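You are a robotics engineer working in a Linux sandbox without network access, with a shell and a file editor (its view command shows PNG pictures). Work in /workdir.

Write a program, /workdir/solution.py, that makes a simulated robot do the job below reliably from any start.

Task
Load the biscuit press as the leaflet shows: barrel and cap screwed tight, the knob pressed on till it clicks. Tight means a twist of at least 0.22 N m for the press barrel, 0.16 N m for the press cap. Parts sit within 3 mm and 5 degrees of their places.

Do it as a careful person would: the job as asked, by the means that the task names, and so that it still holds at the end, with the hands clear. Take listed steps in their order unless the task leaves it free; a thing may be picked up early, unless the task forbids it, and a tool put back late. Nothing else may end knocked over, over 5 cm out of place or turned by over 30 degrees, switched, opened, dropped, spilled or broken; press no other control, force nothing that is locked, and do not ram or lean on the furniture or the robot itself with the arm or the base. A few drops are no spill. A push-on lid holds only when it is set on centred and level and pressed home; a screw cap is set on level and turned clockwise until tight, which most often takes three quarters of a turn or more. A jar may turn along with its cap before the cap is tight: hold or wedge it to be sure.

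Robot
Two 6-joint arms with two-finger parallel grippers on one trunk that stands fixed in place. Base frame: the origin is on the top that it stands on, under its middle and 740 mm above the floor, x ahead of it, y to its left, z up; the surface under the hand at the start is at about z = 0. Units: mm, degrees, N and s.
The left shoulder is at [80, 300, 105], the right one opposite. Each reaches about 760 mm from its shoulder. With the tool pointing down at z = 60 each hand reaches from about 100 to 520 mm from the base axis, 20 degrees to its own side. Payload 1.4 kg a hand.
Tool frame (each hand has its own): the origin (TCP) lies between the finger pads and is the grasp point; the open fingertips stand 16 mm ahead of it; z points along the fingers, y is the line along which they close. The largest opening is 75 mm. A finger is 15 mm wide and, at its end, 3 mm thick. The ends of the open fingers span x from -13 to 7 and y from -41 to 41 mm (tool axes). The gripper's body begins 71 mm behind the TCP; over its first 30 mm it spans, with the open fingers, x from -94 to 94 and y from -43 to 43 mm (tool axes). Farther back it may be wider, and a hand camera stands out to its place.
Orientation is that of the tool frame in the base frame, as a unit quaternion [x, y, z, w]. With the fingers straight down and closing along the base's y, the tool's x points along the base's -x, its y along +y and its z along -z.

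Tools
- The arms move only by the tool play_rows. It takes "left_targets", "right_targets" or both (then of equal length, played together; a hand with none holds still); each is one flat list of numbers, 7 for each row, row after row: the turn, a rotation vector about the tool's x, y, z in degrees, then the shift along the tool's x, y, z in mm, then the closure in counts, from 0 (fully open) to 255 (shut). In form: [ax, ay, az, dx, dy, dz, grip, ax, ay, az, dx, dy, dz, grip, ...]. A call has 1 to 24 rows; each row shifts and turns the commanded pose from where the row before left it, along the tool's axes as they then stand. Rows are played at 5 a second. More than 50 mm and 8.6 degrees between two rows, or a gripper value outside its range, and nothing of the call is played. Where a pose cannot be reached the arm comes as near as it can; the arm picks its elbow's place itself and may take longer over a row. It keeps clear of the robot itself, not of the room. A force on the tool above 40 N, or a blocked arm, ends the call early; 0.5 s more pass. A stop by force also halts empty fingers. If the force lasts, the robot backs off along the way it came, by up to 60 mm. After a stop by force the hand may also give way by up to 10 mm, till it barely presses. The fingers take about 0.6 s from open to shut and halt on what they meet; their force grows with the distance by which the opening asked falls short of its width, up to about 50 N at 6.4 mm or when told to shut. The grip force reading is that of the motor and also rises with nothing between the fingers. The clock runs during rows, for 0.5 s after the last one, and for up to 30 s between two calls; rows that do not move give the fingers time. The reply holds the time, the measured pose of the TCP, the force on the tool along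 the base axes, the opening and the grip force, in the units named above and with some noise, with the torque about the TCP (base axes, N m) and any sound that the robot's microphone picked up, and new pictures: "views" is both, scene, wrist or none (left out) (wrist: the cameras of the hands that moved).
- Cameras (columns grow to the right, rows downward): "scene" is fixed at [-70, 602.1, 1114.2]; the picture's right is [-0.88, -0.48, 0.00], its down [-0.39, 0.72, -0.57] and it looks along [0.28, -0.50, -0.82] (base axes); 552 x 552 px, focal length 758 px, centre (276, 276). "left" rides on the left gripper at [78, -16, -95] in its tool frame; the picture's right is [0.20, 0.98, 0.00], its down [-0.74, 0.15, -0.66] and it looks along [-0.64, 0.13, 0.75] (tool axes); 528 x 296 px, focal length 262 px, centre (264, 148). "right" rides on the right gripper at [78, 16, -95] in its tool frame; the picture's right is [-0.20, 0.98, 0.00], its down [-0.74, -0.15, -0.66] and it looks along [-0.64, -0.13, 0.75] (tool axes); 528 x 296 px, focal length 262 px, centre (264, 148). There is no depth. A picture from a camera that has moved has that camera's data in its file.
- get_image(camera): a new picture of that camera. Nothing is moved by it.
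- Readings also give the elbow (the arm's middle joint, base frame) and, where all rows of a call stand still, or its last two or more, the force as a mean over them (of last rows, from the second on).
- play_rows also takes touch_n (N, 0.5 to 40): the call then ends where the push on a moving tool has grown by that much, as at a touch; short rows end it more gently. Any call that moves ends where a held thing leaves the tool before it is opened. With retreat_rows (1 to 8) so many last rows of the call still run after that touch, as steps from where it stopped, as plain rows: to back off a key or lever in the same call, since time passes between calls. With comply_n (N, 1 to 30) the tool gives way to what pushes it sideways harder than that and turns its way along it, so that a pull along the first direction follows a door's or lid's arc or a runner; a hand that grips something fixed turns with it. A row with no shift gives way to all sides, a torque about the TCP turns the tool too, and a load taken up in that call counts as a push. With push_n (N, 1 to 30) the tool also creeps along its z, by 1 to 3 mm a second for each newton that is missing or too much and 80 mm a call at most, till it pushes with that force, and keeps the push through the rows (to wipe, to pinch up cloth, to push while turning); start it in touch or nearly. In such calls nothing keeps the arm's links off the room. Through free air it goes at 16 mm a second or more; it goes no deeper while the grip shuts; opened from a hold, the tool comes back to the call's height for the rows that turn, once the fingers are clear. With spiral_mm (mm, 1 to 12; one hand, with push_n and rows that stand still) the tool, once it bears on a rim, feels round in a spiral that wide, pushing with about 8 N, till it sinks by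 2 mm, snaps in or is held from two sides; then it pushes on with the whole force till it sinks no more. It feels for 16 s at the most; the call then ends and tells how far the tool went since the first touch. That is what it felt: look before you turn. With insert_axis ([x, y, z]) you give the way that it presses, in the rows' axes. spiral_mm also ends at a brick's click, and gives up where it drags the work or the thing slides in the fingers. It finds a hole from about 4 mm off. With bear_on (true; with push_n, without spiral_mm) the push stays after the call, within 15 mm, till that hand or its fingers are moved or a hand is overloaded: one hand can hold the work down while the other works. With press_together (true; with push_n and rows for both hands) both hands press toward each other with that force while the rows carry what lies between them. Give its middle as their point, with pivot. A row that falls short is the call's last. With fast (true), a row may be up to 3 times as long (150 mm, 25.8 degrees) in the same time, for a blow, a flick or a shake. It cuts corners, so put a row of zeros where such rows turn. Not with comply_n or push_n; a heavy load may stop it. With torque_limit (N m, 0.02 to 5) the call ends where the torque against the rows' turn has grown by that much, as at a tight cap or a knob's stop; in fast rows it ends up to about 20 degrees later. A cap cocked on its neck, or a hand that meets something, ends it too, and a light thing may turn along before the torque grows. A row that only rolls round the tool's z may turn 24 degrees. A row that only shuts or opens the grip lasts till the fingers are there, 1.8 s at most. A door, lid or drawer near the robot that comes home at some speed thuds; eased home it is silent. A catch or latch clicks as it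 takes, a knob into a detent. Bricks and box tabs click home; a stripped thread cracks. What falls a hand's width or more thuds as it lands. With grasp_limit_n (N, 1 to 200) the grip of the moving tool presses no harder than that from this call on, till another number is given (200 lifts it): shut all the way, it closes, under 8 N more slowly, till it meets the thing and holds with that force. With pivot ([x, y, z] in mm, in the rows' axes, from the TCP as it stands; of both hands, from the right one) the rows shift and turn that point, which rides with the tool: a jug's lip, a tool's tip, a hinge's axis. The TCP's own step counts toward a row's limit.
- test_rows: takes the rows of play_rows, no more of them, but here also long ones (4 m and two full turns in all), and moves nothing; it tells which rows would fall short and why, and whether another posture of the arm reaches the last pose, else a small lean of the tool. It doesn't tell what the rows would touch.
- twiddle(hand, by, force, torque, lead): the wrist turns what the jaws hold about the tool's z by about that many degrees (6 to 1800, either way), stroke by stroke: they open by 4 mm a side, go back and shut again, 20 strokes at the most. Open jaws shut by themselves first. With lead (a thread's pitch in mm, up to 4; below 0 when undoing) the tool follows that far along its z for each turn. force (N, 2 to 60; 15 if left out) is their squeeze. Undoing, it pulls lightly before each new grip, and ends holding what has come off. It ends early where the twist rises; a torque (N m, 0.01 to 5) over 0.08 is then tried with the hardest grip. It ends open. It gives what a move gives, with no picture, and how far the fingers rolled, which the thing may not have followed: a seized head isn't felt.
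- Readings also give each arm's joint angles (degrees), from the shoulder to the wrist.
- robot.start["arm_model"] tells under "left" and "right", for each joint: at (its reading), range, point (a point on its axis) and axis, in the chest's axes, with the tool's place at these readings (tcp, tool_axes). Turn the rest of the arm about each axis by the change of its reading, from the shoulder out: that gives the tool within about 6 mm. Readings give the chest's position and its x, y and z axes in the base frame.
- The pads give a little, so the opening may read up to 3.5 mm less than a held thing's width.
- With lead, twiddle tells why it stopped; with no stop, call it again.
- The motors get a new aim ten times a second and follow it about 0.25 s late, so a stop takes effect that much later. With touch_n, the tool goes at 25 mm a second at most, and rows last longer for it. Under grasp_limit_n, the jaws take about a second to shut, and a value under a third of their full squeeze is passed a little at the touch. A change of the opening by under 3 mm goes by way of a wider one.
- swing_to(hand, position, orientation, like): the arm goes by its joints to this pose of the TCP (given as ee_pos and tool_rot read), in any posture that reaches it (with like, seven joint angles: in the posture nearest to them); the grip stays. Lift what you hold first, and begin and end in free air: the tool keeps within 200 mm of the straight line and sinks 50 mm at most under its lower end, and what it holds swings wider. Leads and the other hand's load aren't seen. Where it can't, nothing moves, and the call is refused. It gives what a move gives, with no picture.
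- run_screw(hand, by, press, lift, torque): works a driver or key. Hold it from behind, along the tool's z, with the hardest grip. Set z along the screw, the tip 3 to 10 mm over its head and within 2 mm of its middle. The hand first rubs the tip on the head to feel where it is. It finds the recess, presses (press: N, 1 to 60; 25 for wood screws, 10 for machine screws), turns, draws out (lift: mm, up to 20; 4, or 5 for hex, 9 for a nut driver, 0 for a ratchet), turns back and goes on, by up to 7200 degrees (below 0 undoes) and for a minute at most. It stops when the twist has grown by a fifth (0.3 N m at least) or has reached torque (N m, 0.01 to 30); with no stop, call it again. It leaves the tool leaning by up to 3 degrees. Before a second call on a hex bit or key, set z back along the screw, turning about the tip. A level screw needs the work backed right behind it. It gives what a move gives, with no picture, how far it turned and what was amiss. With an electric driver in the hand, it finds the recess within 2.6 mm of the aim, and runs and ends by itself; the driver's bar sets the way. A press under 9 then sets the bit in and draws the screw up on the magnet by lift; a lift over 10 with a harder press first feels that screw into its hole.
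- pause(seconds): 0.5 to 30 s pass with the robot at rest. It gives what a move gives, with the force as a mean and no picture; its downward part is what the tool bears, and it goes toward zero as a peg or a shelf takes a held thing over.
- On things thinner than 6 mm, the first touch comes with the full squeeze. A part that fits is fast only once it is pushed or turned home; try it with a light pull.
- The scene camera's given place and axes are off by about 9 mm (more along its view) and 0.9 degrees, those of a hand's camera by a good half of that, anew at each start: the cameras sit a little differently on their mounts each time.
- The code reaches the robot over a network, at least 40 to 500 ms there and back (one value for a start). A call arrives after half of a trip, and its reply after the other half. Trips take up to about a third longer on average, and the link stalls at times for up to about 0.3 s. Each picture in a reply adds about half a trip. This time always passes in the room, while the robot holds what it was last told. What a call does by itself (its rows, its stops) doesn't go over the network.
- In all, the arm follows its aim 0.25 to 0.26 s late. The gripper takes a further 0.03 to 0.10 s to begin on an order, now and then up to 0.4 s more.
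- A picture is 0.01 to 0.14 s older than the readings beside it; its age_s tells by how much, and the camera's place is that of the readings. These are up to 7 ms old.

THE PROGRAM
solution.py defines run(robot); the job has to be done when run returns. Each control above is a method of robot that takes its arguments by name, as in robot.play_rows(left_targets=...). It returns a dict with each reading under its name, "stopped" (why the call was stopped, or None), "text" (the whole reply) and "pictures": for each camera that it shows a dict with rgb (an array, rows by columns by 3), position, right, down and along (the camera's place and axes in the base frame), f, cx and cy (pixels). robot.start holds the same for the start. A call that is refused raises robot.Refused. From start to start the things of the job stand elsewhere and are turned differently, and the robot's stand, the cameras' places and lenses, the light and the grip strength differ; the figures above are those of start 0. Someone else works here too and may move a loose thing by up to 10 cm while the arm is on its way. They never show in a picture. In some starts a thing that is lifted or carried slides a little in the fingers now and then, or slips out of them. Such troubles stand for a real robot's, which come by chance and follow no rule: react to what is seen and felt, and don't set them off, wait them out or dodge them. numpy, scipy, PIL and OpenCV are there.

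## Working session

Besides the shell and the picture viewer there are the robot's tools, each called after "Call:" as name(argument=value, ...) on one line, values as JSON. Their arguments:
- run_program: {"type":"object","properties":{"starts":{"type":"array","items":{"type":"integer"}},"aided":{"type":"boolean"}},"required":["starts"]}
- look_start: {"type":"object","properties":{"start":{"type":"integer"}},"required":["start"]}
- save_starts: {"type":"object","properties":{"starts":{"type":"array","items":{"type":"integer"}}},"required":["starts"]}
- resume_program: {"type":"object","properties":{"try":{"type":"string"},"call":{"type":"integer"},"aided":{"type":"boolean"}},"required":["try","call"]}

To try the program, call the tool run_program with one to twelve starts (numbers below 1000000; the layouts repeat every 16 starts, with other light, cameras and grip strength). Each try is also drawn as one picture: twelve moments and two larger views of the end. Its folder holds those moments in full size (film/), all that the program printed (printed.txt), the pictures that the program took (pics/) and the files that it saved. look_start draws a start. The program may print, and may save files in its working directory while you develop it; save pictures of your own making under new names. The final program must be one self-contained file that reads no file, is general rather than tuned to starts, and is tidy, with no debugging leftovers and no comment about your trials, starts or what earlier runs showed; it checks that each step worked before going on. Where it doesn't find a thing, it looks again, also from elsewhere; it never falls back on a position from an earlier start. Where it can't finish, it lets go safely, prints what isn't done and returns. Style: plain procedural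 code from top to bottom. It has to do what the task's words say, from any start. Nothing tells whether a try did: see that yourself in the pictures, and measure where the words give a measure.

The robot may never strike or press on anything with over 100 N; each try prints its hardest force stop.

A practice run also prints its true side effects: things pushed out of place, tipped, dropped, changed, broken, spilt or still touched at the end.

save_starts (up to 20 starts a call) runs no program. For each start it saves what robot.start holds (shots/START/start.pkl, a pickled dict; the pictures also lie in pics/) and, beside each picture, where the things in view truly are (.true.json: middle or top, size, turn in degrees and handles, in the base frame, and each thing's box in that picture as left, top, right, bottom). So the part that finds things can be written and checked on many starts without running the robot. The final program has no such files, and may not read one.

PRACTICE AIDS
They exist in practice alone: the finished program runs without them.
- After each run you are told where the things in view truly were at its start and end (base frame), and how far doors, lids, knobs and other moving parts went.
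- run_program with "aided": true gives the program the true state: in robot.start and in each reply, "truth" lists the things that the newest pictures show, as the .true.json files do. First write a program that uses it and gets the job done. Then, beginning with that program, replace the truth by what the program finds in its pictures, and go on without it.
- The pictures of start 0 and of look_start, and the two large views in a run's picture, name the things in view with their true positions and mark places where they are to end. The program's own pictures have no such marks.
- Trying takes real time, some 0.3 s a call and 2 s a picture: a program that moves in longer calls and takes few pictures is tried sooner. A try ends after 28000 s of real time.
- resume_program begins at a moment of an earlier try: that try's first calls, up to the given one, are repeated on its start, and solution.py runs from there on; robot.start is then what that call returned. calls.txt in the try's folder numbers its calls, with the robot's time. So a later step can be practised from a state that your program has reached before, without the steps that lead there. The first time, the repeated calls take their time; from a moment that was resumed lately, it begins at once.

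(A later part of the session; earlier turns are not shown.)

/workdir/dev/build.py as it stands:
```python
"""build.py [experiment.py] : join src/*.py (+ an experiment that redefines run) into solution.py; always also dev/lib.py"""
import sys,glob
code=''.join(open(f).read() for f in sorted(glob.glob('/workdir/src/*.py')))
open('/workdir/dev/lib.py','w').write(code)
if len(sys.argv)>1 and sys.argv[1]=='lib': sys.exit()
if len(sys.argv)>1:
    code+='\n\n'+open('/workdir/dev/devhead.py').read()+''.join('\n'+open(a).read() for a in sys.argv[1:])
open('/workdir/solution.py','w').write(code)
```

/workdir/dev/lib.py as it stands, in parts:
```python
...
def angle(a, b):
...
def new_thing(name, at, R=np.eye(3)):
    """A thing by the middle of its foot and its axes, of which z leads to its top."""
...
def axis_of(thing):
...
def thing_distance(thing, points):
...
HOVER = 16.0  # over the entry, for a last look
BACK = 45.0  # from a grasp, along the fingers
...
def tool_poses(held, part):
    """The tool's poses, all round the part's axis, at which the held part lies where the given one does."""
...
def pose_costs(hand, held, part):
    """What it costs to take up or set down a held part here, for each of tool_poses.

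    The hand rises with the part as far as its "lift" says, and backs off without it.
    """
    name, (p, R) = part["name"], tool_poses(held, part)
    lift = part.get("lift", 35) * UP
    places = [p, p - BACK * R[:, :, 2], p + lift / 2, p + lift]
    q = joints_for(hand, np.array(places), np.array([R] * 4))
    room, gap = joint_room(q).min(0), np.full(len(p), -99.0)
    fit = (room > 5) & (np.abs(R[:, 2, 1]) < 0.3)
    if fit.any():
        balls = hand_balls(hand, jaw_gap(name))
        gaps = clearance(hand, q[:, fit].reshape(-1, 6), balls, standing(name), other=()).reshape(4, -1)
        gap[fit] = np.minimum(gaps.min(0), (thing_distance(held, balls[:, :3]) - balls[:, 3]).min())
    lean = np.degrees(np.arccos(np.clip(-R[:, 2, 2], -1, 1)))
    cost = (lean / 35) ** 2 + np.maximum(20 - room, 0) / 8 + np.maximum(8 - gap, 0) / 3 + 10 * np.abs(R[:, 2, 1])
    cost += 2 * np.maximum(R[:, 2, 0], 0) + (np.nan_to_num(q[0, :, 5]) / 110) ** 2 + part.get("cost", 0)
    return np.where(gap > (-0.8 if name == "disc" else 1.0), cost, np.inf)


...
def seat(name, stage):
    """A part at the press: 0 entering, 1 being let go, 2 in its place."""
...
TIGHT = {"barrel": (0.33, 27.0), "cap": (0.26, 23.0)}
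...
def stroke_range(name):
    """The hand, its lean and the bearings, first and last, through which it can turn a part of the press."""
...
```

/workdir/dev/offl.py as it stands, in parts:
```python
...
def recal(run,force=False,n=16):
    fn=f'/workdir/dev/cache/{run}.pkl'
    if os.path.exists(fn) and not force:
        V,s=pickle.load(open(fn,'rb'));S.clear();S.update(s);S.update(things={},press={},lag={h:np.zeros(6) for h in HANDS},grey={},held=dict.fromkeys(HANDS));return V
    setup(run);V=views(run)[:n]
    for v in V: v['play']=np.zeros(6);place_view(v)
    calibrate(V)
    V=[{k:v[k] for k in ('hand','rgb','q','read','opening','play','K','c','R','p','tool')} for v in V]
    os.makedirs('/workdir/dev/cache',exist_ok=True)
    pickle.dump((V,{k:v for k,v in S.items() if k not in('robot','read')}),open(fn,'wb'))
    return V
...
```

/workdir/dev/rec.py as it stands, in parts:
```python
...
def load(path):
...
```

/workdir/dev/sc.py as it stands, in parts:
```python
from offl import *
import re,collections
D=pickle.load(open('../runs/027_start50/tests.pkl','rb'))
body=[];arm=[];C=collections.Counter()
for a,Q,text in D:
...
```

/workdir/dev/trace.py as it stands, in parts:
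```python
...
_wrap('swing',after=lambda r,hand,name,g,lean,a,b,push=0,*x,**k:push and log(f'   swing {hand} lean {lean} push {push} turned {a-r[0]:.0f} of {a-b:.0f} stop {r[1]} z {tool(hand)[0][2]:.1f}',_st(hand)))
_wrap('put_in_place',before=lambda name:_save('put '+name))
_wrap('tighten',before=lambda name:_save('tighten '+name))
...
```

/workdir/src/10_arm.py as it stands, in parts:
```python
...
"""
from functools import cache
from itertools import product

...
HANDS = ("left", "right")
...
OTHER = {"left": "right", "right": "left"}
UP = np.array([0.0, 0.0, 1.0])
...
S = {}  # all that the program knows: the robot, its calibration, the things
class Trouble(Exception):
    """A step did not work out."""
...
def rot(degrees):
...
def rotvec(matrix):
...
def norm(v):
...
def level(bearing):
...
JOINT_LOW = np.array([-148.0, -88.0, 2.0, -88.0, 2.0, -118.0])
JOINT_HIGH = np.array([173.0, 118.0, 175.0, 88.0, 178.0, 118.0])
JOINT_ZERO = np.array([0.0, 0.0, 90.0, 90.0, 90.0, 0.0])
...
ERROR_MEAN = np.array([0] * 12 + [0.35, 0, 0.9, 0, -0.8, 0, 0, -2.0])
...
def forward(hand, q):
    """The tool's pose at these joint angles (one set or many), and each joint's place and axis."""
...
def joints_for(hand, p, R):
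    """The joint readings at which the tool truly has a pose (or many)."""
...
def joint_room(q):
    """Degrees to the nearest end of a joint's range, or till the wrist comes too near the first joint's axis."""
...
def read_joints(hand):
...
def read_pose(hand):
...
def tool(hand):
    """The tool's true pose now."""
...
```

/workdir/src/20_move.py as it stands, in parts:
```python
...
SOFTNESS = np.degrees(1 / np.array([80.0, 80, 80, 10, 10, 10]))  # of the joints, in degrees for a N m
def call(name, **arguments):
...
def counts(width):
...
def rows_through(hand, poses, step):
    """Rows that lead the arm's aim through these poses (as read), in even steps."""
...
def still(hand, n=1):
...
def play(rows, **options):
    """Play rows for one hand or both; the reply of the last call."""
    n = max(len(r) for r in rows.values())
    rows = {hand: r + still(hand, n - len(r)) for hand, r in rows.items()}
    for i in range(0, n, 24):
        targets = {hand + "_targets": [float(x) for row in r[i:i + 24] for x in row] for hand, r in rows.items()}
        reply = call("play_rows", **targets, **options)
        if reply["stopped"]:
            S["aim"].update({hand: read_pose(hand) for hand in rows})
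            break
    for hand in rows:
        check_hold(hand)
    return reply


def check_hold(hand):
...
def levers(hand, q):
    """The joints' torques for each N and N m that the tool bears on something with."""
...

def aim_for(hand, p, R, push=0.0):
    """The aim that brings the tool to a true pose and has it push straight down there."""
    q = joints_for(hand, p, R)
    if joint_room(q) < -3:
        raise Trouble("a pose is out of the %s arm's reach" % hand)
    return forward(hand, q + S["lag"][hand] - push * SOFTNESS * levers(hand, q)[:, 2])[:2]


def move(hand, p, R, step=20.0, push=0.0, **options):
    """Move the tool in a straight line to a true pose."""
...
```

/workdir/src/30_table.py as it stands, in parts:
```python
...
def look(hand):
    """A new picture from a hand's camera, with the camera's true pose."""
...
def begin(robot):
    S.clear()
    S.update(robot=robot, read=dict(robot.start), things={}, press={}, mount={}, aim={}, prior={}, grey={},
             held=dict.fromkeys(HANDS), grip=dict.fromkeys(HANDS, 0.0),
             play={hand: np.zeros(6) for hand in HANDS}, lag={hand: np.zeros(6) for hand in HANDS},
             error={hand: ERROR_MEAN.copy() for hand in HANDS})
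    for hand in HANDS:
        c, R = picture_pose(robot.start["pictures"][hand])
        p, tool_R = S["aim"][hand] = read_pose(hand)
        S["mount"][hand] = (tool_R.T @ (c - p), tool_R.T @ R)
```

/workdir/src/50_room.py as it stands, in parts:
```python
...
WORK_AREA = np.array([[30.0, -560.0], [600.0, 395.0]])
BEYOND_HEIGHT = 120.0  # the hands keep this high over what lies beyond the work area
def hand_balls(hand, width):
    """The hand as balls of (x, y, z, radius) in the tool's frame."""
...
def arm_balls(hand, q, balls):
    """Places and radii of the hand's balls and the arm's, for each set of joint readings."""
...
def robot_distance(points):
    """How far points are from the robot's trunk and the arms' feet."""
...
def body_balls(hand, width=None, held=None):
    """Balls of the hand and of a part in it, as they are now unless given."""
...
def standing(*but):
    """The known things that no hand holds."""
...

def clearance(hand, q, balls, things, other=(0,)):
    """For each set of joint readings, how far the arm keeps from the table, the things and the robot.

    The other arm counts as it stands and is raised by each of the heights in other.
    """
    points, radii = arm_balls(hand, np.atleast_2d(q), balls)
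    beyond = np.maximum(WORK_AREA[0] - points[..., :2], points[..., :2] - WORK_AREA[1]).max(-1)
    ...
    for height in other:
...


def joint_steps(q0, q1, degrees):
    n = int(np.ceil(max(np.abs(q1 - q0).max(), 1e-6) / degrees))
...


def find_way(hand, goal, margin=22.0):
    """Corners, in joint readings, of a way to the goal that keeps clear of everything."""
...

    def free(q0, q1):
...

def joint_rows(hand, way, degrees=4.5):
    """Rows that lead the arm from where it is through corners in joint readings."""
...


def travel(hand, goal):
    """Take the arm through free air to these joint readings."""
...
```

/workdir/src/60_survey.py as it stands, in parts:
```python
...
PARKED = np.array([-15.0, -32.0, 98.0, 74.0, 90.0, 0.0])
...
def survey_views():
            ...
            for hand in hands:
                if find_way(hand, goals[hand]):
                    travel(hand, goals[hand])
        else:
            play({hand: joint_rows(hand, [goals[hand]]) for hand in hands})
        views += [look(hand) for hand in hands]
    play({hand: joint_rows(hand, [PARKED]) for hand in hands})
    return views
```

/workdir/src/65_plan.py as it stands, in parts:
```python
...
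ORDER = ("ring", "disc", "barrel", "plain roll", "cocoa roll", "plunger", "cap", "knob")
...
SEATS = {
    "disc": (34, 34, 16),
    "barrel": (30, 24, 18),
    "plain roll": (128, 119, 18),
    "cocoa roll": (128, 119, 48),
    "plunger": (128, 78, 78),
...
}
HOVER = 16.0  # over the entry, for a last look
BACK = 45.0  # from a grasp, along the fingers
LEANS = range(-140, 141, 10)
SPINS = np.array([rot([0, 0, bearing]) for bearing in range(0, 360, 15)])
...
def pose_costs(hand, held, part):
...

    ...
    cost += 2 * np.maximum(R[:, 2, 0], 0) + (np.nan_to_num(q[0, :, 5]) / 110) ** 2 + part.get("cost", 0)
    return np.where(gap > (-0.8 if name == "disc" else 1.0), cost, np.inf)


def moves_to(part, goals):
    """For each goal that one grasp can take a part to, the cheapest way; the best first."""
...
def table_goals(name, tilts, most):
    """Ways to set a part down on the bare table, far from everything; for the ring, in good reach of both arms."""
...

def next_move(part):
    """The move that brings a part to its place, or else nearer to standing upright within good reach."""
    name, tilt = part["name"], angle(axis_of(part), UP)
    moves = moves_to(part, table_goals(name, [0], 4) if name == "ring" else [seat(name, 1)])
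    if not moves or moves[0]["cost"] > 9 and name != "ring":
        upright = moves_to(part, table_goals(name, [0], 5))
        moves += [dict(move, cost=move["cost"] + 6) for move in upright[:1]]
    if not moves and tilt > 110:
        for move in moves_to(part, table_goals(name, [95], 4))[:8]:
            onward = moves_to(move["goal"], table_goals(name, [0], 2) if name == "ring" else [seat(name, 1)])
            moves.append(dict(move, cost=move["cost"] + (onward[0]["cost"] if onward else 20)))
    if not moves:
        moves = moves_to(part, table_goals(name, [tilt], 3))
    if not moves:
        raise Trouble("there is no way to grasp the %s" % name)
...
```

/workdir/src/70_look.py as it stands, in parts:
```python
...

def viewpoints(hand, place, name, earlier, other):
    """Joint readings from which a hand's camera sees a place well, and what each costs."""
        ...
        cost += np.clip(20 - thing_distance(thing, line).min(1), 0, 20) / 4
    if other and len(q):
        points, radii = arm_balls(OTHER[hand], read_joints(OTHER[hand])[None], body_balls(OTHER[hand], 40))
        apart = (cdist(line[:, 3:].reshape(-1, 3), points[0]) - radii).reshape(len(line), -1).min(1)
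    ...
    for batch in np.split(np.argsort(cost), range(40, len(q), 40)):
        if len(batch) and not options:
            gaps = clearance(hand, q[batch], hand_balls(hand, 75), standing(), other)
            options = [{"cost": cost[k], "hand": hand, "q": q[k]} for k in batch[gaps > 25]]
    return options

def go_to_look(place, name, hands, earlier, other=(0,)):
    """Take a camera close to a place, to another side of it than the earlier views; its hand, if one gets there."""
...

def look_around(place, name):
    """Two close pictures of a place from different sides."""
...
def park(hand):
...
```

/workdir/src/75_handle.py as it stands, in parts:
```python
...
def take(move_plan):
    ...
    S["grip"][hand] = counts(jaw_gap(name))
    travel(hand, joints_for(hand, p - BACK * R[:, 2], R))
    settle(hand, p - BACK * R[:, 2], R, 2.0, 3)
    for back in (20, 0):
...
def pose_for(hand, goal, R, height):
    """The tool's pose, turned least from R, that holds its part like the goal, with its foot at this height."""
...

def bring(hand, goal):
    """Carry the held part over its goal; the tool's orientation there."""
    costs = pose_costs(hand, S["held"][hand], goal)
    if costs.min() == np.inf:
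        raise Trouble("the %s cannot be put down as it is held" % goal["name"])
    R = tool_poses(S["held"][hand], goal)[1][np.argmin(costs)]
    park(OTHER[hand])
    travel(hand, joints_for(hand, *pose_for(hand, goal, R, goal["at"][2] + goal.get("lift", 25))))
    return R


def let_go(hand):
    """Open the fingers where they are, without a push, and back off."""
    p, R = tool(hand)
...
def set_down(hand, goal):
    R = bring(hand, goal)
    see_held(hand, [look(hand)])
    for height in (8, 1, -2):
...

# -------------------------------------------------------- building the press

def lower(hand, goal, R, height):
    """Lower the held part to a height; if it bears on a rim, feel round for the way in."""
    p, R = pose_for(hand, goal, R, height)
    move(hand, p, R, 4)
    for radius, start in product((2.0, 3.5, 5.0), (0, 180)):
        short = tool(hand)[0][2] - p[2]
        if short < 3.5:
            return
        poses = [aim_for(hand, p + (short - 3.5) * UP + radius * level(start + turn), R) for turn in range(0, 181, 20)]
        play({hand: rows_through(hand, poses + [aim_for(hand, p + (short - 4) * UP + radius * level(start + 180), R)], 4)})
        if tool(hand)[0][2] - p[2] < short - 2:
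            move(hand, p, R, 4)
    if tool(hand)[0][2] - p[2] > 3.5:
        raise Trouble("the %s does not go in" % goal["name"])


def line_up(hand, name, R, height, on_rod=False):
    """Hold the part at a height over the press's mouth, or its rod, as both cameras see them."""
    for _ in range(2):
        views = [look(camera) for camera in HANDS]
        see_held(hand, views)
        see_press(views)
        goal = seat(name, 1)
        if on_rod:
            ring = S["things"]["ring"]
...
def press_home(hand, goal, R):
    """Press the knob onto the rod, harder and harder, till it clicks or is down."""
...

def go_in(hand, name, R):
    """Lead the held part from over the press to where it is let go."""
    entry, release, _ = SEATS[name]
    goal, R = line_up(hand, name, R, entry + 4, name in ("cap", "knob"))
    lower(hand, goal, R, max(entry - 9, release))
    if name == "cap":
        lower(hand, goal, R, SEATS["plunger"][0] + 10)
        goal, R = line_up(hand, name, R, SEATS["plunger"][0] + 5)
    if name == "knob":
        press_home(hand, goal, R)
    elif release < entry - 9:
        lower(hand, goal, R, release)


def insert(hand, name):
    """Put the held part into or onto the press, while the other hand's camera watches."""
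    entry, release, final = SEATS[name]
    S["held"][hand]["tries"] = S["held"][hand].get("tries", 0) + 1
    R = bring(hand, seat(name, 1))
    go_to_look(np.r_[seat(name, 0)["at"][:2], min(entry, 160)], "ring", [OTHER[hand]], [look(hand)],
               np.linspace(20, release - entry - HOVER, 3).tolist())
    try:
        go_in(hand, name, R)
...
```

View /tmp/m.png

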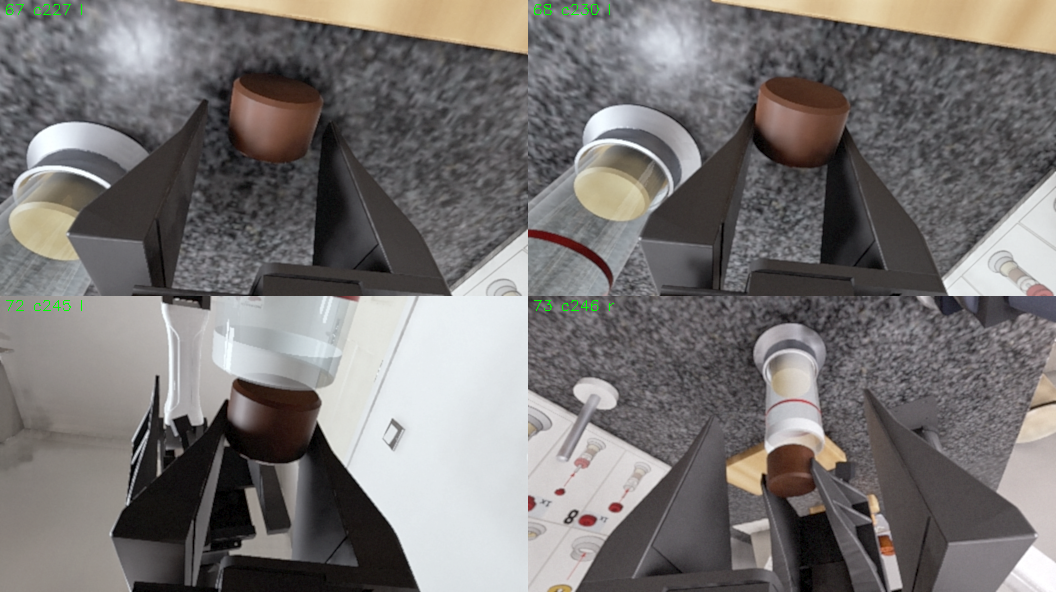

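```bash
cd /workdir/dev; grep -h -E '  move |lined up|lowered' ../runs/026_start50/dev.txt ../runs/026_start53/dev.txt | cut -c1-120 | grep -B0 -A2 -E 'lean (-?[4-9][0-9]|1[0-9][0-9]) ' | head -12; python3 - <<'EOF'
import glob
p='/workdir/src/10_arm.py';s=open(p).read()
s=s.replace('JOINT_HIGH = np.array([173.0, 118.0, 175.0,','JOINT_HIGH = np.array([173.0, 118.0, 150.0,')
open(p,'w').write(s)

p='/workdir/src/20_move.py';s=open(p).read()
s=s.replace('''        if reply["stopped"]:
            S["aim"].update({hand: read_pose(hand) for hand in rows})
            break
    for hand in rows:
        check_hold(hand)
    return reply
''','''        if reply["stopped"] or "out of reach" in reply["text"]:
            S["aim"].update({hand: read_pose(hand) for hand in rows})
            break
    for hand in rows:
        check_hold(hand)
    if "out of reach" in reply["text"]:
        raise Trouble("an arm fell short of its aim")
    return reply
''')
s=s.replace('''def aim_for(''','''def stiffness(hand):
    """The N that it takes to lift the tool by a millimetre."""
    return 0.001 / (np.radians(SOFTNESS) @ levers(hand, read_joints(hand))[:, 2] ** 2)


def aim_for(''')
open(p,'w').write(s)

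p='/workdir/src/50_room.py';s=open(p).read()
a=s.index('def clearance');b=s.index('def joint_steps')
s=s[:a]+'''def clearance(hand, q, balls, things, others=()):
    """For each set of joint readings, how far the arm keeps from the table, the things and the robot.

    The other arm counts at each of the joint readings in others.
    """
    q = np.atleast_2d(q)
    points, radii = arm_balls(hand, q, balls)
    beyond = np.maximum(WORK_AREA[0] - points[..., :2], points[..., :2] - WORK_AREA[1]).max(-1)
    gaps = [points[..., 2], np.maximum(points[..., 2] - BEYOND_HEIGHT, -beyond), robot_distance(points) - 10]
    gaps += [thing_distance(thing, points) for thing in things]
    for other in others:
        theirs, sizes = arm_balls(OTHER[hand], other[None], body_balls(OTHER[hand]))
        theirs, sizes = np.r_[theirs[0, :-12:4], theirs[0, -12:]], np.r_[sizes[:-12:4], sizes[-12:]]
        gaps.append((cdist(points.reshape(-1, 3), theirs) - sizes).min(1).reshape(len(q), -1) - 15)
    barred = [3 * np.linalg.norm(q - refused, axis=1) - 25 for refused in S["barred"][hand]]
    return np.min([(np.min(gaps, 0) - radii).min(1)] + barred, 0)


'''+s[b:]
a=s.index('def find_way');b=s.index('def joint_rows')
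s=s[:a]+'''def robot_agrees(legs):
    """Whether the robot would take its arms through these (hand, joint readings), one after the other.

    A posture that it refuses for its own body's sake is barred from then on.
    """
    now, steps = {hand: read_joints(hand) for hand in HANDS}, []
    for hand, q in legs:
        steps.append((hand, now[hand], q))
        now[hand] = q
    degrees = sum(np.abs(q1 - q0).max() for _, q0, q1 in steps) / (23 - len(steps)) + 1
    steps = [(hand, q) for hand, q0, q1 in steps for q in joint_steps(q0, q1, degrees)]
    poses, rows = dict(S["aim"]), {hand: [] for hand in HANDS}
    for hand, q in steps:
        (p0, R0), poses[hand] = poses[hand], forward(hand, q)[:2]
        rows[hand] += [*rotvec(R0.T @ poses[hand][1]), *R0.T @ (poses[hand][0] - p0), S["grip"][hand]]
        rows[OTHER[hand]] += still(OTHER[hand])[0]
    text = call("test_rows", **{hand + "_targets": [float(x) for x in rows[hand]] for hand in HANDS})["text"]
    refused = re.search(r"row (\\d+): the arm would meet the robot's body", text)
    if refused:
        hand, q = steps[int(refused[1]) - 1]
        S["barred"][hand].append(q)
    return "fall short" not in text


def clear_ways(hand, goal, margin=22.0):
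    """Ways to the goal that keep clear of everything, each as its corners in joint readings."""
    start, balls, things, others = read_joints(hand), body_balls(hand), standing(), [read_joints(OTHER[hand])]
    ends = np.array([start, goal])
    end_gaps, end_places = clearance(hand, ends, balls, things, others), forward(hand, ends)[0]

    def free(q0, q1):
        q = joint_steps(q0, q1, 2.0)
        if joint_room(q).min() < min(2.0, joint_room(ends).min() - 1):
            return False
        need = np.minimum(margin, (end_gaps - 1 + 0.25 * cdist(forward(hand, q)[0], end_places)).min(1))
        return all((clearance(hand, q[k::4], balls, things, others) >= need[k::4]).all() for k in range(min(4, len(q))))

    def length(*way):
        return sum(norm((b - a) * [1.5, 1.5, 1.5, 1, 1, 0.5]) for a, b in zip(way, way[1:]))

    if free(start, goal):
        yield [goal]
    for spread in (15, 30, 50):
        vias = start + (goal - start) * S["chance"].uniform(0, 1, (160, 1)) + S["chance"].normal(0, spread, (160, 6))
        vias = np.clip(vias, JOINT_LOW + 4, JOINT_HIGH - 4)
        vias = vias[(clearance(hand, vias, balls, things, others) > margin + 10) & (joint_room(vias) > 3)]
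        firsts, lasts = [], []
        for via in sorted(vias, key=lambda q: length(start, q, goal))[:40]:
            first, last = free(start, via), free(via, goal)
            if first and last:
                yield [via, goal]
            firsts, lasts = firsts + [via] * first, lasts + [via] * last
        pairs = sorted(((a, b) for a in firsts for b in lasts), key=lambda pair: length(start, *pair, goal))
        yield from ([a, b, goal] for a, b in pairs[:30] if free(a, b))


'''+s[b:]
a=s.index('def travel')
s=s[:a]+'''def try_travel(hand, goal, then=(), tries=4):
    """Take the arm through free air to these joint readings, if there is a way there and on through the legs in then."""
    for way in islice(clear_ways(hand, goal), tries):
        if robot_agrees([(hand, q) for q in way] + list(then)):
            S["lag"][hand] = np.zeros(6)
            reply = play({hand: joint_rows(hand, way)})
            (p0, R0), (p1, R1) = S["aim"][hand], read_pose(hand)
            S["aim"][hand] = ((p0 + p1) / 2, R0 @ rot(rotvec(R0.T @ R1) / 2))
            if reply["stopped"] or norm(p1 - p0) > 35:
                raise Trouble("the %s arm was held up on its way" % hand)
            return True
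    return False


def travel(hand, goal, then=()):
    if not try_travel(hand, goal, [(hand, q) for q in then], 12):
        raise Trouble("the %s arm has no free way" % hand)
'''
open(p,'w').write(s)

for p in glob.glob('/workdir/src/*.py'):
    s=open(p).read();s=s.replace(', other=())',')');open(p,'w').write(s)
p='/workdir/src/10_arm.py';s=open(p).read()
s=s.replace('from functools import cache\nfrom itertools import product','import re\nfrom functools import cache\nfrom itertools import islice, product')
open(p,'w').write(s)
p='/workdir/src/30_table.py';s=open(p).read()
s=s.replace('''             error={hand: ERROR_MEAN.copy() for hand in HANDS})''','''             error={hand: ERROR_MEAN.copy() for hand in HANDS}, barred={hand: [] for hand in HANDS},
             chance=np.random.default_rng(0))''')
open(p,'w').write(s)
p='/workdir/src/60_survey.py';s=open(p).read()
s=s.replace('''                if find_way(hand, goals[hand]):
                    travel(hand, goals[hand])
''','''                try_travel(hand, goals[hand])
''')
s=s.replace('''    play({hand: joint_rows(hand, [PARKED]) for hand in hands})
    return views''','''    if "map" not in S:
        play({hand: joint_rows(hand, [PARKED]) for hand in hands})
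    return views''')
open(p,'w').write(s)

p='/workdir/src/70_look.py';s=open(p).read()
s=s.replace('def viewpoints(hand, place, name, earlier, other):','def viewpoints(hand, place, name, earlier, others):')
s=s.replace('''    if other and len(q):
        points, radii = arm_balls(OTHER[hand], read_joints(OTHER[hand])[None], body_balls(OTHER[hand], 40))''','''    if others and len(q):
        points, radii = arm_balls(OTHER[hand], others[0][None], body_balls(OTHER[hand], 40))''')
s=s.replace('''        if len(batch) and not options:
            gaps = clearance(hand, q[batch], hand_balls(hand, 75), standing(), other)
            options = [''','''        if len(batch) and len(options) < 6:
            gaps = clearance(hand, q[batch], hand_balls(hand, 75), standing(), others)
            options += [''')
a=s.index('def go_to_look');b=s.index('def look_around')
s=s[:a]+'''def go_to_look(place, name, hands, earlier, then=()):
    """Take a camera close to a place, to another side of it than the earlier views; its hand, if one gets there.

    If the other hand is at work, it keeps room to go on through the joint readings in then.
    """
    options = []
    for k, hand in enumerate(hands):
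        others = [read_joints(OTHER[hand]), *then] if S["held"][OTHER[hand]] else []
        options += [dict(option, cost=option["cost"] + 3 * k) for option in viewpoints(hand, place, name, earlier, others)]
    for option in sorted(options, key=by_cost)[:6]:
        hand = option["hand"]
        if not S["held"][OTHER[hand]]:
            park(OTHER[hand])
        S["grip"][hand] = counts(75)
        if try_travel(hand, option["q"], [(OTHER[hand], q) for q in then], 2):
            return hand
    return None


'''+s[b:]
open(p,'w').write(s)

p='/workdir/src/75_handle.py';s=open(p).read()
s=s.replace('''    travel(hand, joints_for(hand, p - BACK * R[:, 2], R))
''','''    travel(hand, joints_for(hand, p - BACK * R[:, 2], R), joints_for(hand, np.array([p, p + 35 * UP]), R))
''')
a=s.index('def bring');b=s.index('def let_go')
s=s[:a]+'''def bring(hand, goal):
    """Carry the held part over its goal; the tool's orientation there, and the joint readings for going down and off."""
    costs = pose_costs(hand, S["held"][hand], goal)
    if costs.min() == np.inf:
        raise Trouble("the %s cannot be put down as it is held" % goal["name"])
    p, R = (poses[np.argmin(costs)] for poses in tool_poses(S["held"][hand], goal))
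    over, *onward = joints_for(hand, np.array([p + goal.get("lift", 25) * UP, p, p - BACK * R[:, 2]]), R)
    park(OTHER[hand])
    travel(hand, over, onward)
    return R, onward


'''+s[b:]
s=s.replace('''    R = bring(hand, goal)
''','''    R, _ = bring(hand, goal)
''')
s=s.replace('''    R = bring(hand, seat(name, 1))
    go_to_look(np.r_[seat(name, 0)["at"][:2], min(entry, 160)], "ring", [OTHER[hand]], [look(hand)],
               np.linspace(20, release - entry - HOVER, 3).tolist())
''','''    R, onward = bring(hand, seat(name, 1))
    go_to_look(np.r_[seat(name, 0)["at"][:2], min(entry, 160)], "ring", [OTHER[hand]], [look(hand)], onward)
''')
a=s.index('def lower');b=s.index('def line_up')
s=s[:a]+'''def lower(hand, goal, R, height):
    """Lower the held part to a height with a gentle push; if it bears on a rim, feel round for the way in."""
    p, R = pose_for(hand, goal, R, height)
    for radius, start in product((0.0, 2.0, 3.5, 5.0), (0, 180)):
        if radius:
            middle_point = np.r_[p[:2], tool(hand)[0][2]]
            places = [middle_point + radius * level(start + turn) for turn in range(0, 181, 20)]
            play({hand: rows_through(hand, [aim_for(hand, place, R, GENTLE) for place in places], 4)})
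            if tool(hand)[0][2] > middle_point[2] - 2:
                continue
        push = 0.0
        for _ in range(3):
            short = tool(hand)[0][2] - p[2]
            move(hand, p, R, 4, push)
            short = tool(hand)[0][2] - p[2]
            if short < 2.5:
                return
            push = min(push + short * stiffness(hand), GENTLE - short * stiffness(hand))
            if push <= 0:
                break
    raise Trouble("the %s does not go in" % goal["name"])


'''.replace('''            short = tool(hand)[0][2] - p[2]
            move(''','''            move(''')+s[b:]
s=s.replace('''# -------------------------------------------------------- building the press
''','''# -------------------------------------------------------- building the press

GENTLE = 3.5  # N, the push with which a part is led in

''')
open(p,'w').write(s)
EOF
sed -n '/^def lower/,/^def line_up/p' ../src/75_handle.py
```

```text
[182]   move left cost 6.8 lean 70 world 20 to press
[207]    lined up F [0.2 0.7 0.7] Tz 0.03 w 40.9 foot [ -0.2   0.3 131.2] goal [  0.    0.  118.8]
[208]    lowered 119 F [0.2 0.9 0.6] Tz -0.01 w 40.9 foot [  0.9  -1.  121.1]
--
[296]   move left cost 6.5 lean 40 world 40 to press
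[326]    lined up F [ 0.9 -0.4  0.7] Tz -0.04 w 58.9 foot [  1.2   0.1 187.4] goal [  1.3  -0.1 183.2]
[327]    lowered 174 F [ 0.5 -0.4 -0.3] Tz 0.01 w 58.9 foot [  1.4  -0.8 174.8]
--
[217]   move left cost 7.6 lean 80 world 10 to press
[255]    lined up F [-0.6  0.7 -1.6] Tz 0.02 w 41.0 foot [  2.6  -2.3 136.3] goal [  0.    0.  117.6]
[295]    lined up F [0.1 0.7 0.5] Tz 0.02 w 41.0 foot [  3.   -1.6 137.5] goal [  0.    0.  117.5]
def lower(hand, goal, R, height):
    """Lower the held part to a height with a gentle push; if it bears on a rim, feel round for the way in."""
    p, R = pose_for(hand, goal, R, height)
    for radius, start in product((0.0, 2.0, 3.5, 5.0), (0, 180)):
        if radius:
            middle_point = np.r_[p[:2], tool(hand)[0][2]]
            places = [middle_point + radius * level(start + turn) for turn in range(0, 181, 20)]
            play({hand: rows_through(hand, [aim_for(hand, place, R, GENTLE) for place in places], 4)})
            if tool(hand)[0][2] > middle_point[2] - 2:
                continue
        push = 0.0
        for _ in range(3):
            move(hand, p, R, 4, push)
            short = tool(hand)[0][2] - p[2]
            if short < 2.5:
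                return
            push = min(push + short * stiffness(hand), GENTLE - short * stiffness(hand))
            if push <= 0:
                break
    raise Trouble("the %s does not go in" % goal["name"])


def line_up(hand, name, R, height, on_rod=False):
```

```bash
cd /workdir/dev; python3 - <<'EOF'
p='/workdir/src/75_handle.py';s=open(p).read()
a=s.index('def go_in');b=s.index('def insert')
s=s[:a]+'''def go_in(hand, name, R):
    """Lead the held part from over the press to where it is let go."""
    entry, release, _ = SEATS[name]
    goal, R = line_up(hand, name, R, entry + 4, name in ("cap", "knob"))
    if name == "cap":
        for height in (entry - 23, SEATS["plunger"][0] + 10):
            lower(hand, goal, R, height)
        goal, R = line_up(hand, name, R, SEATS["plunger"][0] + 5)
    elif release < entry - 9:
        lower(hand, goal, R, entry - 7)
    if name == "knob":
        press_home(hand, goal, R)
    else:
        lower(hand, goal, R, release)


'''+s[b:]
open(p,'w').write(s)
p='/workdir/src/65_plan.py';s=open(p).read()
a=s.index('def next_move')
s=s[:a]+'''def next_move(part):
    """The move that brings a part to its place, or else to where it can be grasped better."""
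    name, tilt = part["name"], angle(axis_of(part), UP)
    places = table_goals(name, [0], 4) if name == "ring" else [seat(name, 1)]
    moves = moves_to(part, places)[:1]
    for tilts, most in (([0], 2), ([LYING.get(name, 90)] * (tilt > 45), 6), ([180] * (tilt > 110), 2)):
        if not moves or min(moves, key=by_cost)["cost"] > 9:
            for move in moves_to(part, table_goals(name, tilts, 4))[:most]:
                onward = moves_to(move["goal"], places)
                moves.append(dict(move, cost=move["cost"] + 2 + (onward[0]["cost"] if onward else 30)))
    if not moves:
        raise Trouble("there is no way to grasp the %s" % name)
    return min(moves, key=by_cost)
'''
s=s.replace('HOVER = 16.0','LYING = {"knob": 60, "plunger": 99}  # the tilt of a part on its side, if not 90 degrees\nHOVER = 16.0')
open(p,'w').write(s)
EOF
python3 build.py lib; ls cache | tr '\n' ' '; cat t9.py | head -30
```

```text
005_start3.pkl 007_start16.pkl 007_start17.pkl 007_start18.pkl 007_start20.pkl 007_start21.pkl 007_start22.pkl 007_start23.pkl 007_start24.pkl 008_start25.pkl 008_start26.pkl 008_start27.pkl 008_start28.pkl 008_start29.pkl 008_start30.pkl 008_start31.pkl 009_start32.pkl 009_start32_things.pkl 010_start33.pkl 010_start33_things.pkl 010_start34.pkl 010_start34_things.pkl 010_start35.pkl 010_start35_things.pkl 010_start36.pkl 010_start36_things.pkl 010_start37.pkl 010_start37_things.pkl 010_start38.pkl 010_start38_things.pkl 010_start39.pkl 010_start39_things.pkl 010_start40.pkl 010_start40_things.pkl 010_start41.pkl 010_start41_things.pkl 010_start42.pkl 010_start42_things.pkl 010_start46.pkl 010_start46_things.pkl 010_start47.pkl 010_start47_things.pkl fits.pkl from offl import *
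import sys
NEW=['009_start32']+[f'010_start{k}' for k in (33,34,35,36,37,38,39,40,41,42,46,47)]
for run in NEW[int(sys.argv[1])::2]:
    V=recal(run,n=18);T=truth(run);t0=time.time()
    S['press']={};find_boards(V);find_leaflet(V);o=[];R={}
    for n in COLOUR_OF:
        C=find_part(n,V)
        if C: S['things'][n]=C[0];R[n]=C
    ks=[n for n in R if n.split()[0] in T]
    A=np.array([T[k.split()[0]]['centre'][:2] for k in ks])@[1,1j];B=np.array([middle(R[k][0])[:2] for k in ks])@[1,1j]
    ok=abs(A-B)<25
    a,b=np.linalg.lstsq(np.c_[A,np.ones(len(A))][ok],B[ok],rcond=None)[0]
    for n in COLOUR_OF:
        k=n.split()[0]
        if n not in R: o.append(k+':none');continue
        C=R[n];t=C[0];e=abs(middle(t)[:2]@[1,1j]-(np.array(T[k]['centre'][:2])@[1,1j]*a+b)) if k in T else -1
        wrong=[c['fit'] for c in C if norm(middle(c)-middle(t))>15 or angle(axis_of(c),axis_of(t))>25 and (n not in ROLLS or angle(axis_of(c),-axis_of(t))>25)]
        o.append(('s%.1f '%t['sure'] if 'sure' in t else '')+f"{k[:4]}{'!!' if e>3 else ''}:{e:.0f},{angle(axis_of(t),UP):.0f}/{T[k]['tilt'] if k in T else ''} {t['fit']:.2f}>{max(wrong+[0]):.2f}".replace('0.','.'))
    print(run[4:],len([n for n in SLABS if n in S['things']]),' '.join(o),f'{time.time()-t0:.0f}s',flush=True)
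    pickle.dump(S['things'],open(f'cache/{run}_things.pkl','wb'))
```

```bash
cd /workdir/dev; python3 - <<'EOF'
p='/workdir/src/65_plan.py';s=open(p).read()
s=s.replace('LYING = {"knob": 60, "plunger": 99}  # the tilt of a part on its side, if not 90 degrees\n','')
s=s.replace('[LYING.get(name, 90)] * (tilt > 45)','[99 if name == "plunger" else 90] * (tilt > 45)')
open(p,'w').write(s)
s=open('offl.py').read()
s=s.replace("held=dict.fromkeys(HANDS));return V","held=dict.fromkeys(HANDS),barred={h:[] for h in HANDS},chance=np.random.default_rng(0))\n        for v in V: v['other']=(np.array([0,0,2000.]),np.eye(3),0)\n        return V")
open('offl.py','w').write(s)
EOF
python3 build.py lib; cat > t12.py <<'EOF'
from offl import *
import sys
NEW=['009_start32']+[f'010_start{k}' for k in (33,34,35,36,37,38,39,40,41,42,46,47)]
if len(sys.argv)>2: NEW=[r for r in NEW if r[-2:] in sys.argv[2:]]
def hl(m): return f"{np.degrees(np.arctan2(-axis_of(m['held'])[0],-axis_of(m['held'])[2])):.0f}"
for run in NEW[int(sys.argv[1])::2]:
    recal(run,n=18);S['things']=pickle.load(open(f'cache/{run}_things.pkl','rb'));S['play']={h:np.zeros(6) for h in HANDS};o=[];t0=time.time()
    for name in ORDER:
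        part=S['things'].get(name);s=f"{name[:4]}({angle(axis_of(part),UP):.0f})" if part else name
        for i in range(4):
            if part is None: break
            try: m=next_move(part)
            except Trouble: s+=' NONE';break
            g=m['goal'];s+=f" {m['hand'][0]}{m['cost']:.0f}@{hl(m)}"
            if g.get('in_press'): break
            part=S['things'][name]={k:g[k] for k in ('name','at','R')};s+=f">t{angle(axis_of(g),UP):.0f}"
            if name=='ring': s+=str(g['at'][:2].astype(int));break
        if name!='ring':
            S['things'].pop(name,0);S['press'][name]=new_thing(name,SEATS[name][2]*UP)
            if name in TIGHT:
                try: h,l,a,b=stroke_range(name);s+=f" T{h[0]}{l}:{a-b:.0f}"
                except Trouble: s+=' TNONE'
        o.append(s)
    print(run[-2:],' | '.join(o),f'{time.time()-t0:.0f}s',flush=True)
EOF
export OMP_NUM_THREADS=1; (python3 t12.py 0 > /tmp/a.txt 2>&1 &  python3 t12.py 1 > /tmp/b.txt 2>&1; wait); sort /tmp/a.txt /tmp/b.txt
```

```text
32 ring(0) l5@10>t0[156 -60] | disc(0) l1@10 | barr(0) r1@20 Tr0:200 | plai(0) l2@20 | coco(0) l1@20 | plun(0) r2@30 | cap(28) l7@60 Tr10:132 | knob(0) l4@30 7s
33 ring(0) r4@-0>t0[156 -76] | disc(0) l1@10 | barr(0) r1@20 Tr0:200 | plai(0) l1@20 | coco(0) l2@20 | plun(0) r2@30 | cap(0) l4@30 Tr10:148 | knob(0) l2@30 6s
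34 ring(0) l1@-0>t0[204  52] | disc(0) l2@-0 | barr(0) l1@20 Tl0:200 | plai(90) l9@70 | coco(0) l6@-10 | plun(0) l1@20 | cap(0) l7@40 Tl0:200 | knob(0) l2@30 6s
35 ring(0) l3@-0>t0[244  76] | disc(0) l1@-0 | barr(0) r1@20 Tl0:200 | plai(0) l1@20 | coco(0) r5@50 | plun(0) l1@30 | cap(0) l4@30 Tl0:200 | knob(0) r3@40 6s
36 ring(0) l3@10>t0[172  68] | disc(0) l0@-0 | barr(0) r1@20 Tl0:200 | plai(90) l7@-50 | coco(0) r2@20 | plun(0) l1@30 | cap(0) l4@20 Tl0:200 | knob(0) r2@30 6s
37 ring(0) l2@-0>t0[180  44] | disc(0) l1@-0 | barr(0) l1@20 Tl0:200 | plai(0) l2@20 | coco(90) r7@-50 | plun(0) r2@30 | cap(29) r3@30 Tl10:144 | knob(0) l3@30 8s
38 ring(0) l2@-0>t0[180  36] | disc(0) l0@-0 | barr(0) r1@20 Tl0:200 | plai(0) r3@30 | coco(0) l1@20 | plun(0) l1@30 | cap(0) l4@20 Tl0:200 | knob(180) r41@-140>t180 r22@140>t90 r8@80 13s
39 ring(0) l1@-0>t0[196  44] | disc(0) l0@-0 | barr(90) l8@-60 Tl0:200 | plai(90) l7@-50 | coco(0) l1@20 | plun(0) r1@30 | cap(0) l4@30 Tl0:200 | knob(0) r2@30 7s
40 ring(0) r1@-0>t0[204 -52] | disc(0) l1@10 | barr(90) r10@100>t90 l6@70 Tr0:200 | plai(0) r1@20 | coco(0) r1@20 | plun(0) r2@30 | cap(26) l4@20 Tr10:164 | knob(0) r2@30 10s
41 ring(0) l4@-0>t0[156 -60] | disc(0) l1@10 | barr(0) l1@20 Tr0:200 | plai(0) l1@20 | coco(0) r2@20 | plun(0) l1@30 | cap(20) r3@30 Tr10:132 | knob(60) l6@-40 6s
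42 ring(0) l3@10>t0[172 -52] | disc(0) l1@10 | barr(90) r6@50 Tr0:200 | plai(0) l2@20 | coco(0) r1@20 | plun(0) r2@30 | cap(0) l4@30 Tr10:176 | knob(0) l2@30 7s
46 ring(0) l6@10>t0[212 -12] | disc(0) l1@10 | barr(0) r1@20 Tl10:172 | plai(90) l7@-60 | coco(0) r2@20 | plun(0) l2@30 | cap(25) l4@40 Tl10:120 | knob(180) NONE 6s
47 ring(0) l5@-0>t0[252  36] | disc(0) l3@-0 | barr(0) r1@20 Tl0:200 | plai(0) l4@-10 | coco(0) r4@40 | plun(0) l1@20 | cap(0) l4@20 Tl0:200 | knob(180) r41@-140>t180 r20@140>t90 r6@70 12s
```

```bash
cd /workdir/dev; python3 - <<'EOF'
p='/workdir/src/65_plan.py';s=open(p).read()
s=s.replace('LEANS = range(-140, 141, 10)','LEANS = sorted([*range(-170, 181, 10), -135, -45, 45, 135])')
s=s.replace('''    return np.where(gap >''','''    cost += np.maximum(lean - 50, 0) / 5 * part.get("in_press", False)
    return np.where(gap >''')
s=s.replace('''[99 if name == "plunger" else 90] * (tilt > 45), 6)''','''[99 if name == "plunger" else 95 if tilt > 110 else 90] * (tilt > 45), 8)''')
s=s.replace('''                onward = moves_to(move["goal"], places)
                moves.append(dict(move, cost=move["cost"] + 2 + (onward[0]["cost"] if onward else 30)))''','''                onward = [step["cost"] for step in moves_to(move["goal"], places)]
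                moves.append(dict(move, cost=move["cost"] + 2 + min(onward + [12 + angle(axis_of(move["goal"]), UP) / 10])))''')
open(p,'w').write(s)
EOF
python3 build.py lib; export OMP_NUM_THREADS=1; L="32 34 36 38 39 40 46 47"; (python3 t12.py 0 $L > /tmp/a.txt 2>&1 &  python3 t12.py 1 $L > /tmp/b.txt 2>&1; wait); sort /tmp/a.txt /tmp/b.txt
```

```text
32 ring(0) l5@10>t0[156 -60] | disc(0) l1@10 | barr(0) r1@20 Tr0:200 | plai(0) l2@20 | coco(0) l1@20 | plun(0) r2@30 | cap(28) r9@-45 Tr10:132 | knob(0) l4@30 10s
34 ring(0) l1@-0>t0[204  52] | disc(0) l2@-0 | barr(0) l1@20 Tl0:200 | plai(90) r11@-45 | coco(0) l6@-10 | plun(0) l1@20 | cap(0) l6@45 Tl0:200 | knob(0) l2@30 20s
36 ring(0) l3@10>t0[172  68] | disc(0) l0@-0 | barr(0) r1@20 Tl0:200 | plai(90) l7@-50 | coco(0) r2@20 | plun(0) l1@30 | cap(0) l4@20 Tl0:200 | knob(0) r2@30 9s
38 ring(0) l2@-0>t0[180  36] | disc(0) l0@-0 | barr(0) r1@20 Tl0:200 | plai(0) r3@30 | coco(0) l1@20 | plun(0) l1@30 | cap(0) l4@20 Tl0:200 | knob(180) r20@-135>t95 r8@60 21s
39 ring(0) l1@-0>t0[196  44] | disc(0) l0@-0 | barr(90) l10@-60 Tl0:200 | plai(90) l7@-50 | coco(0) l1@20 | plun(0) r1@30 | cap(0) l4@30 Tl0:200 | knob(0) r2@30 10s
40 ring(0) r1@-0>t0[204 -52] | disc(0) l1@10 | barr(90) r12@100>t90 l8@-50 Tr0:200 | plai(0) r1@20 | coco(0) r1@20 | plun(0) r2@30 | cap(26) l4@20 Tr10:164 | knob(0) r2@30 13s
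46 ring(0) l6@10>t0[212 -12] | disc(0) l1@10 | barr(0) r1@20 Tl10:172 | plai(90) l9@-60 | coco(0) r2@20 | plun(0) l2@30 | cap(25) l4@45 Tl10:120 | knob(180) r21@-135>t95 r9@60 24s
47 ring(0) l5@-0>t0[252  36] | disc(0) l3@-0 | barr(0) r1@20 Tl0:200 | plai(0) l4@-10 | coco(0) r4@40 | plun(0) l1@20 | cap(0) l4@20 Tl0:200 | knob(180) r19@-135>t95 r8@60 17s
```

```bash
cd /workdir/dev; python3 build.py trace.py; cat > rs.py <<'EOF'
"""rs.py RUNPREFIX: short report of troubles"""
import sys,glob,re
for d in sorted(glob.glob(f'/workdir/runs/{sys.argv[1]}*')):
    L=open(d+'/dev.txt').read().split('\n');print('---',d.split('/')[-1],L[-2][:40],'|',' '.join(re.sub(r'.*move (.)\w+ cost (\S+) lean (\S+) world (\S+) to (\w+).*',lambda m:f"{m[1]}{m[3]}"+('' if m[5]=='press' else '>t'),l) for l in L if '  move ' in l))
    n=0
    for i,l in enumerate(L):
        if 'TROUBLE' in l or 'robot:' in l and not re.search('torque grew|every row|heard: (thud|snap)$|fall short',l):
            n+=1
            if n<=int((sys.argv+[3])[2]): print('  ',l.replace(' keep_trying run','').replace('put_in_place','')[:190])
EOF
```

```text
(no output)
```

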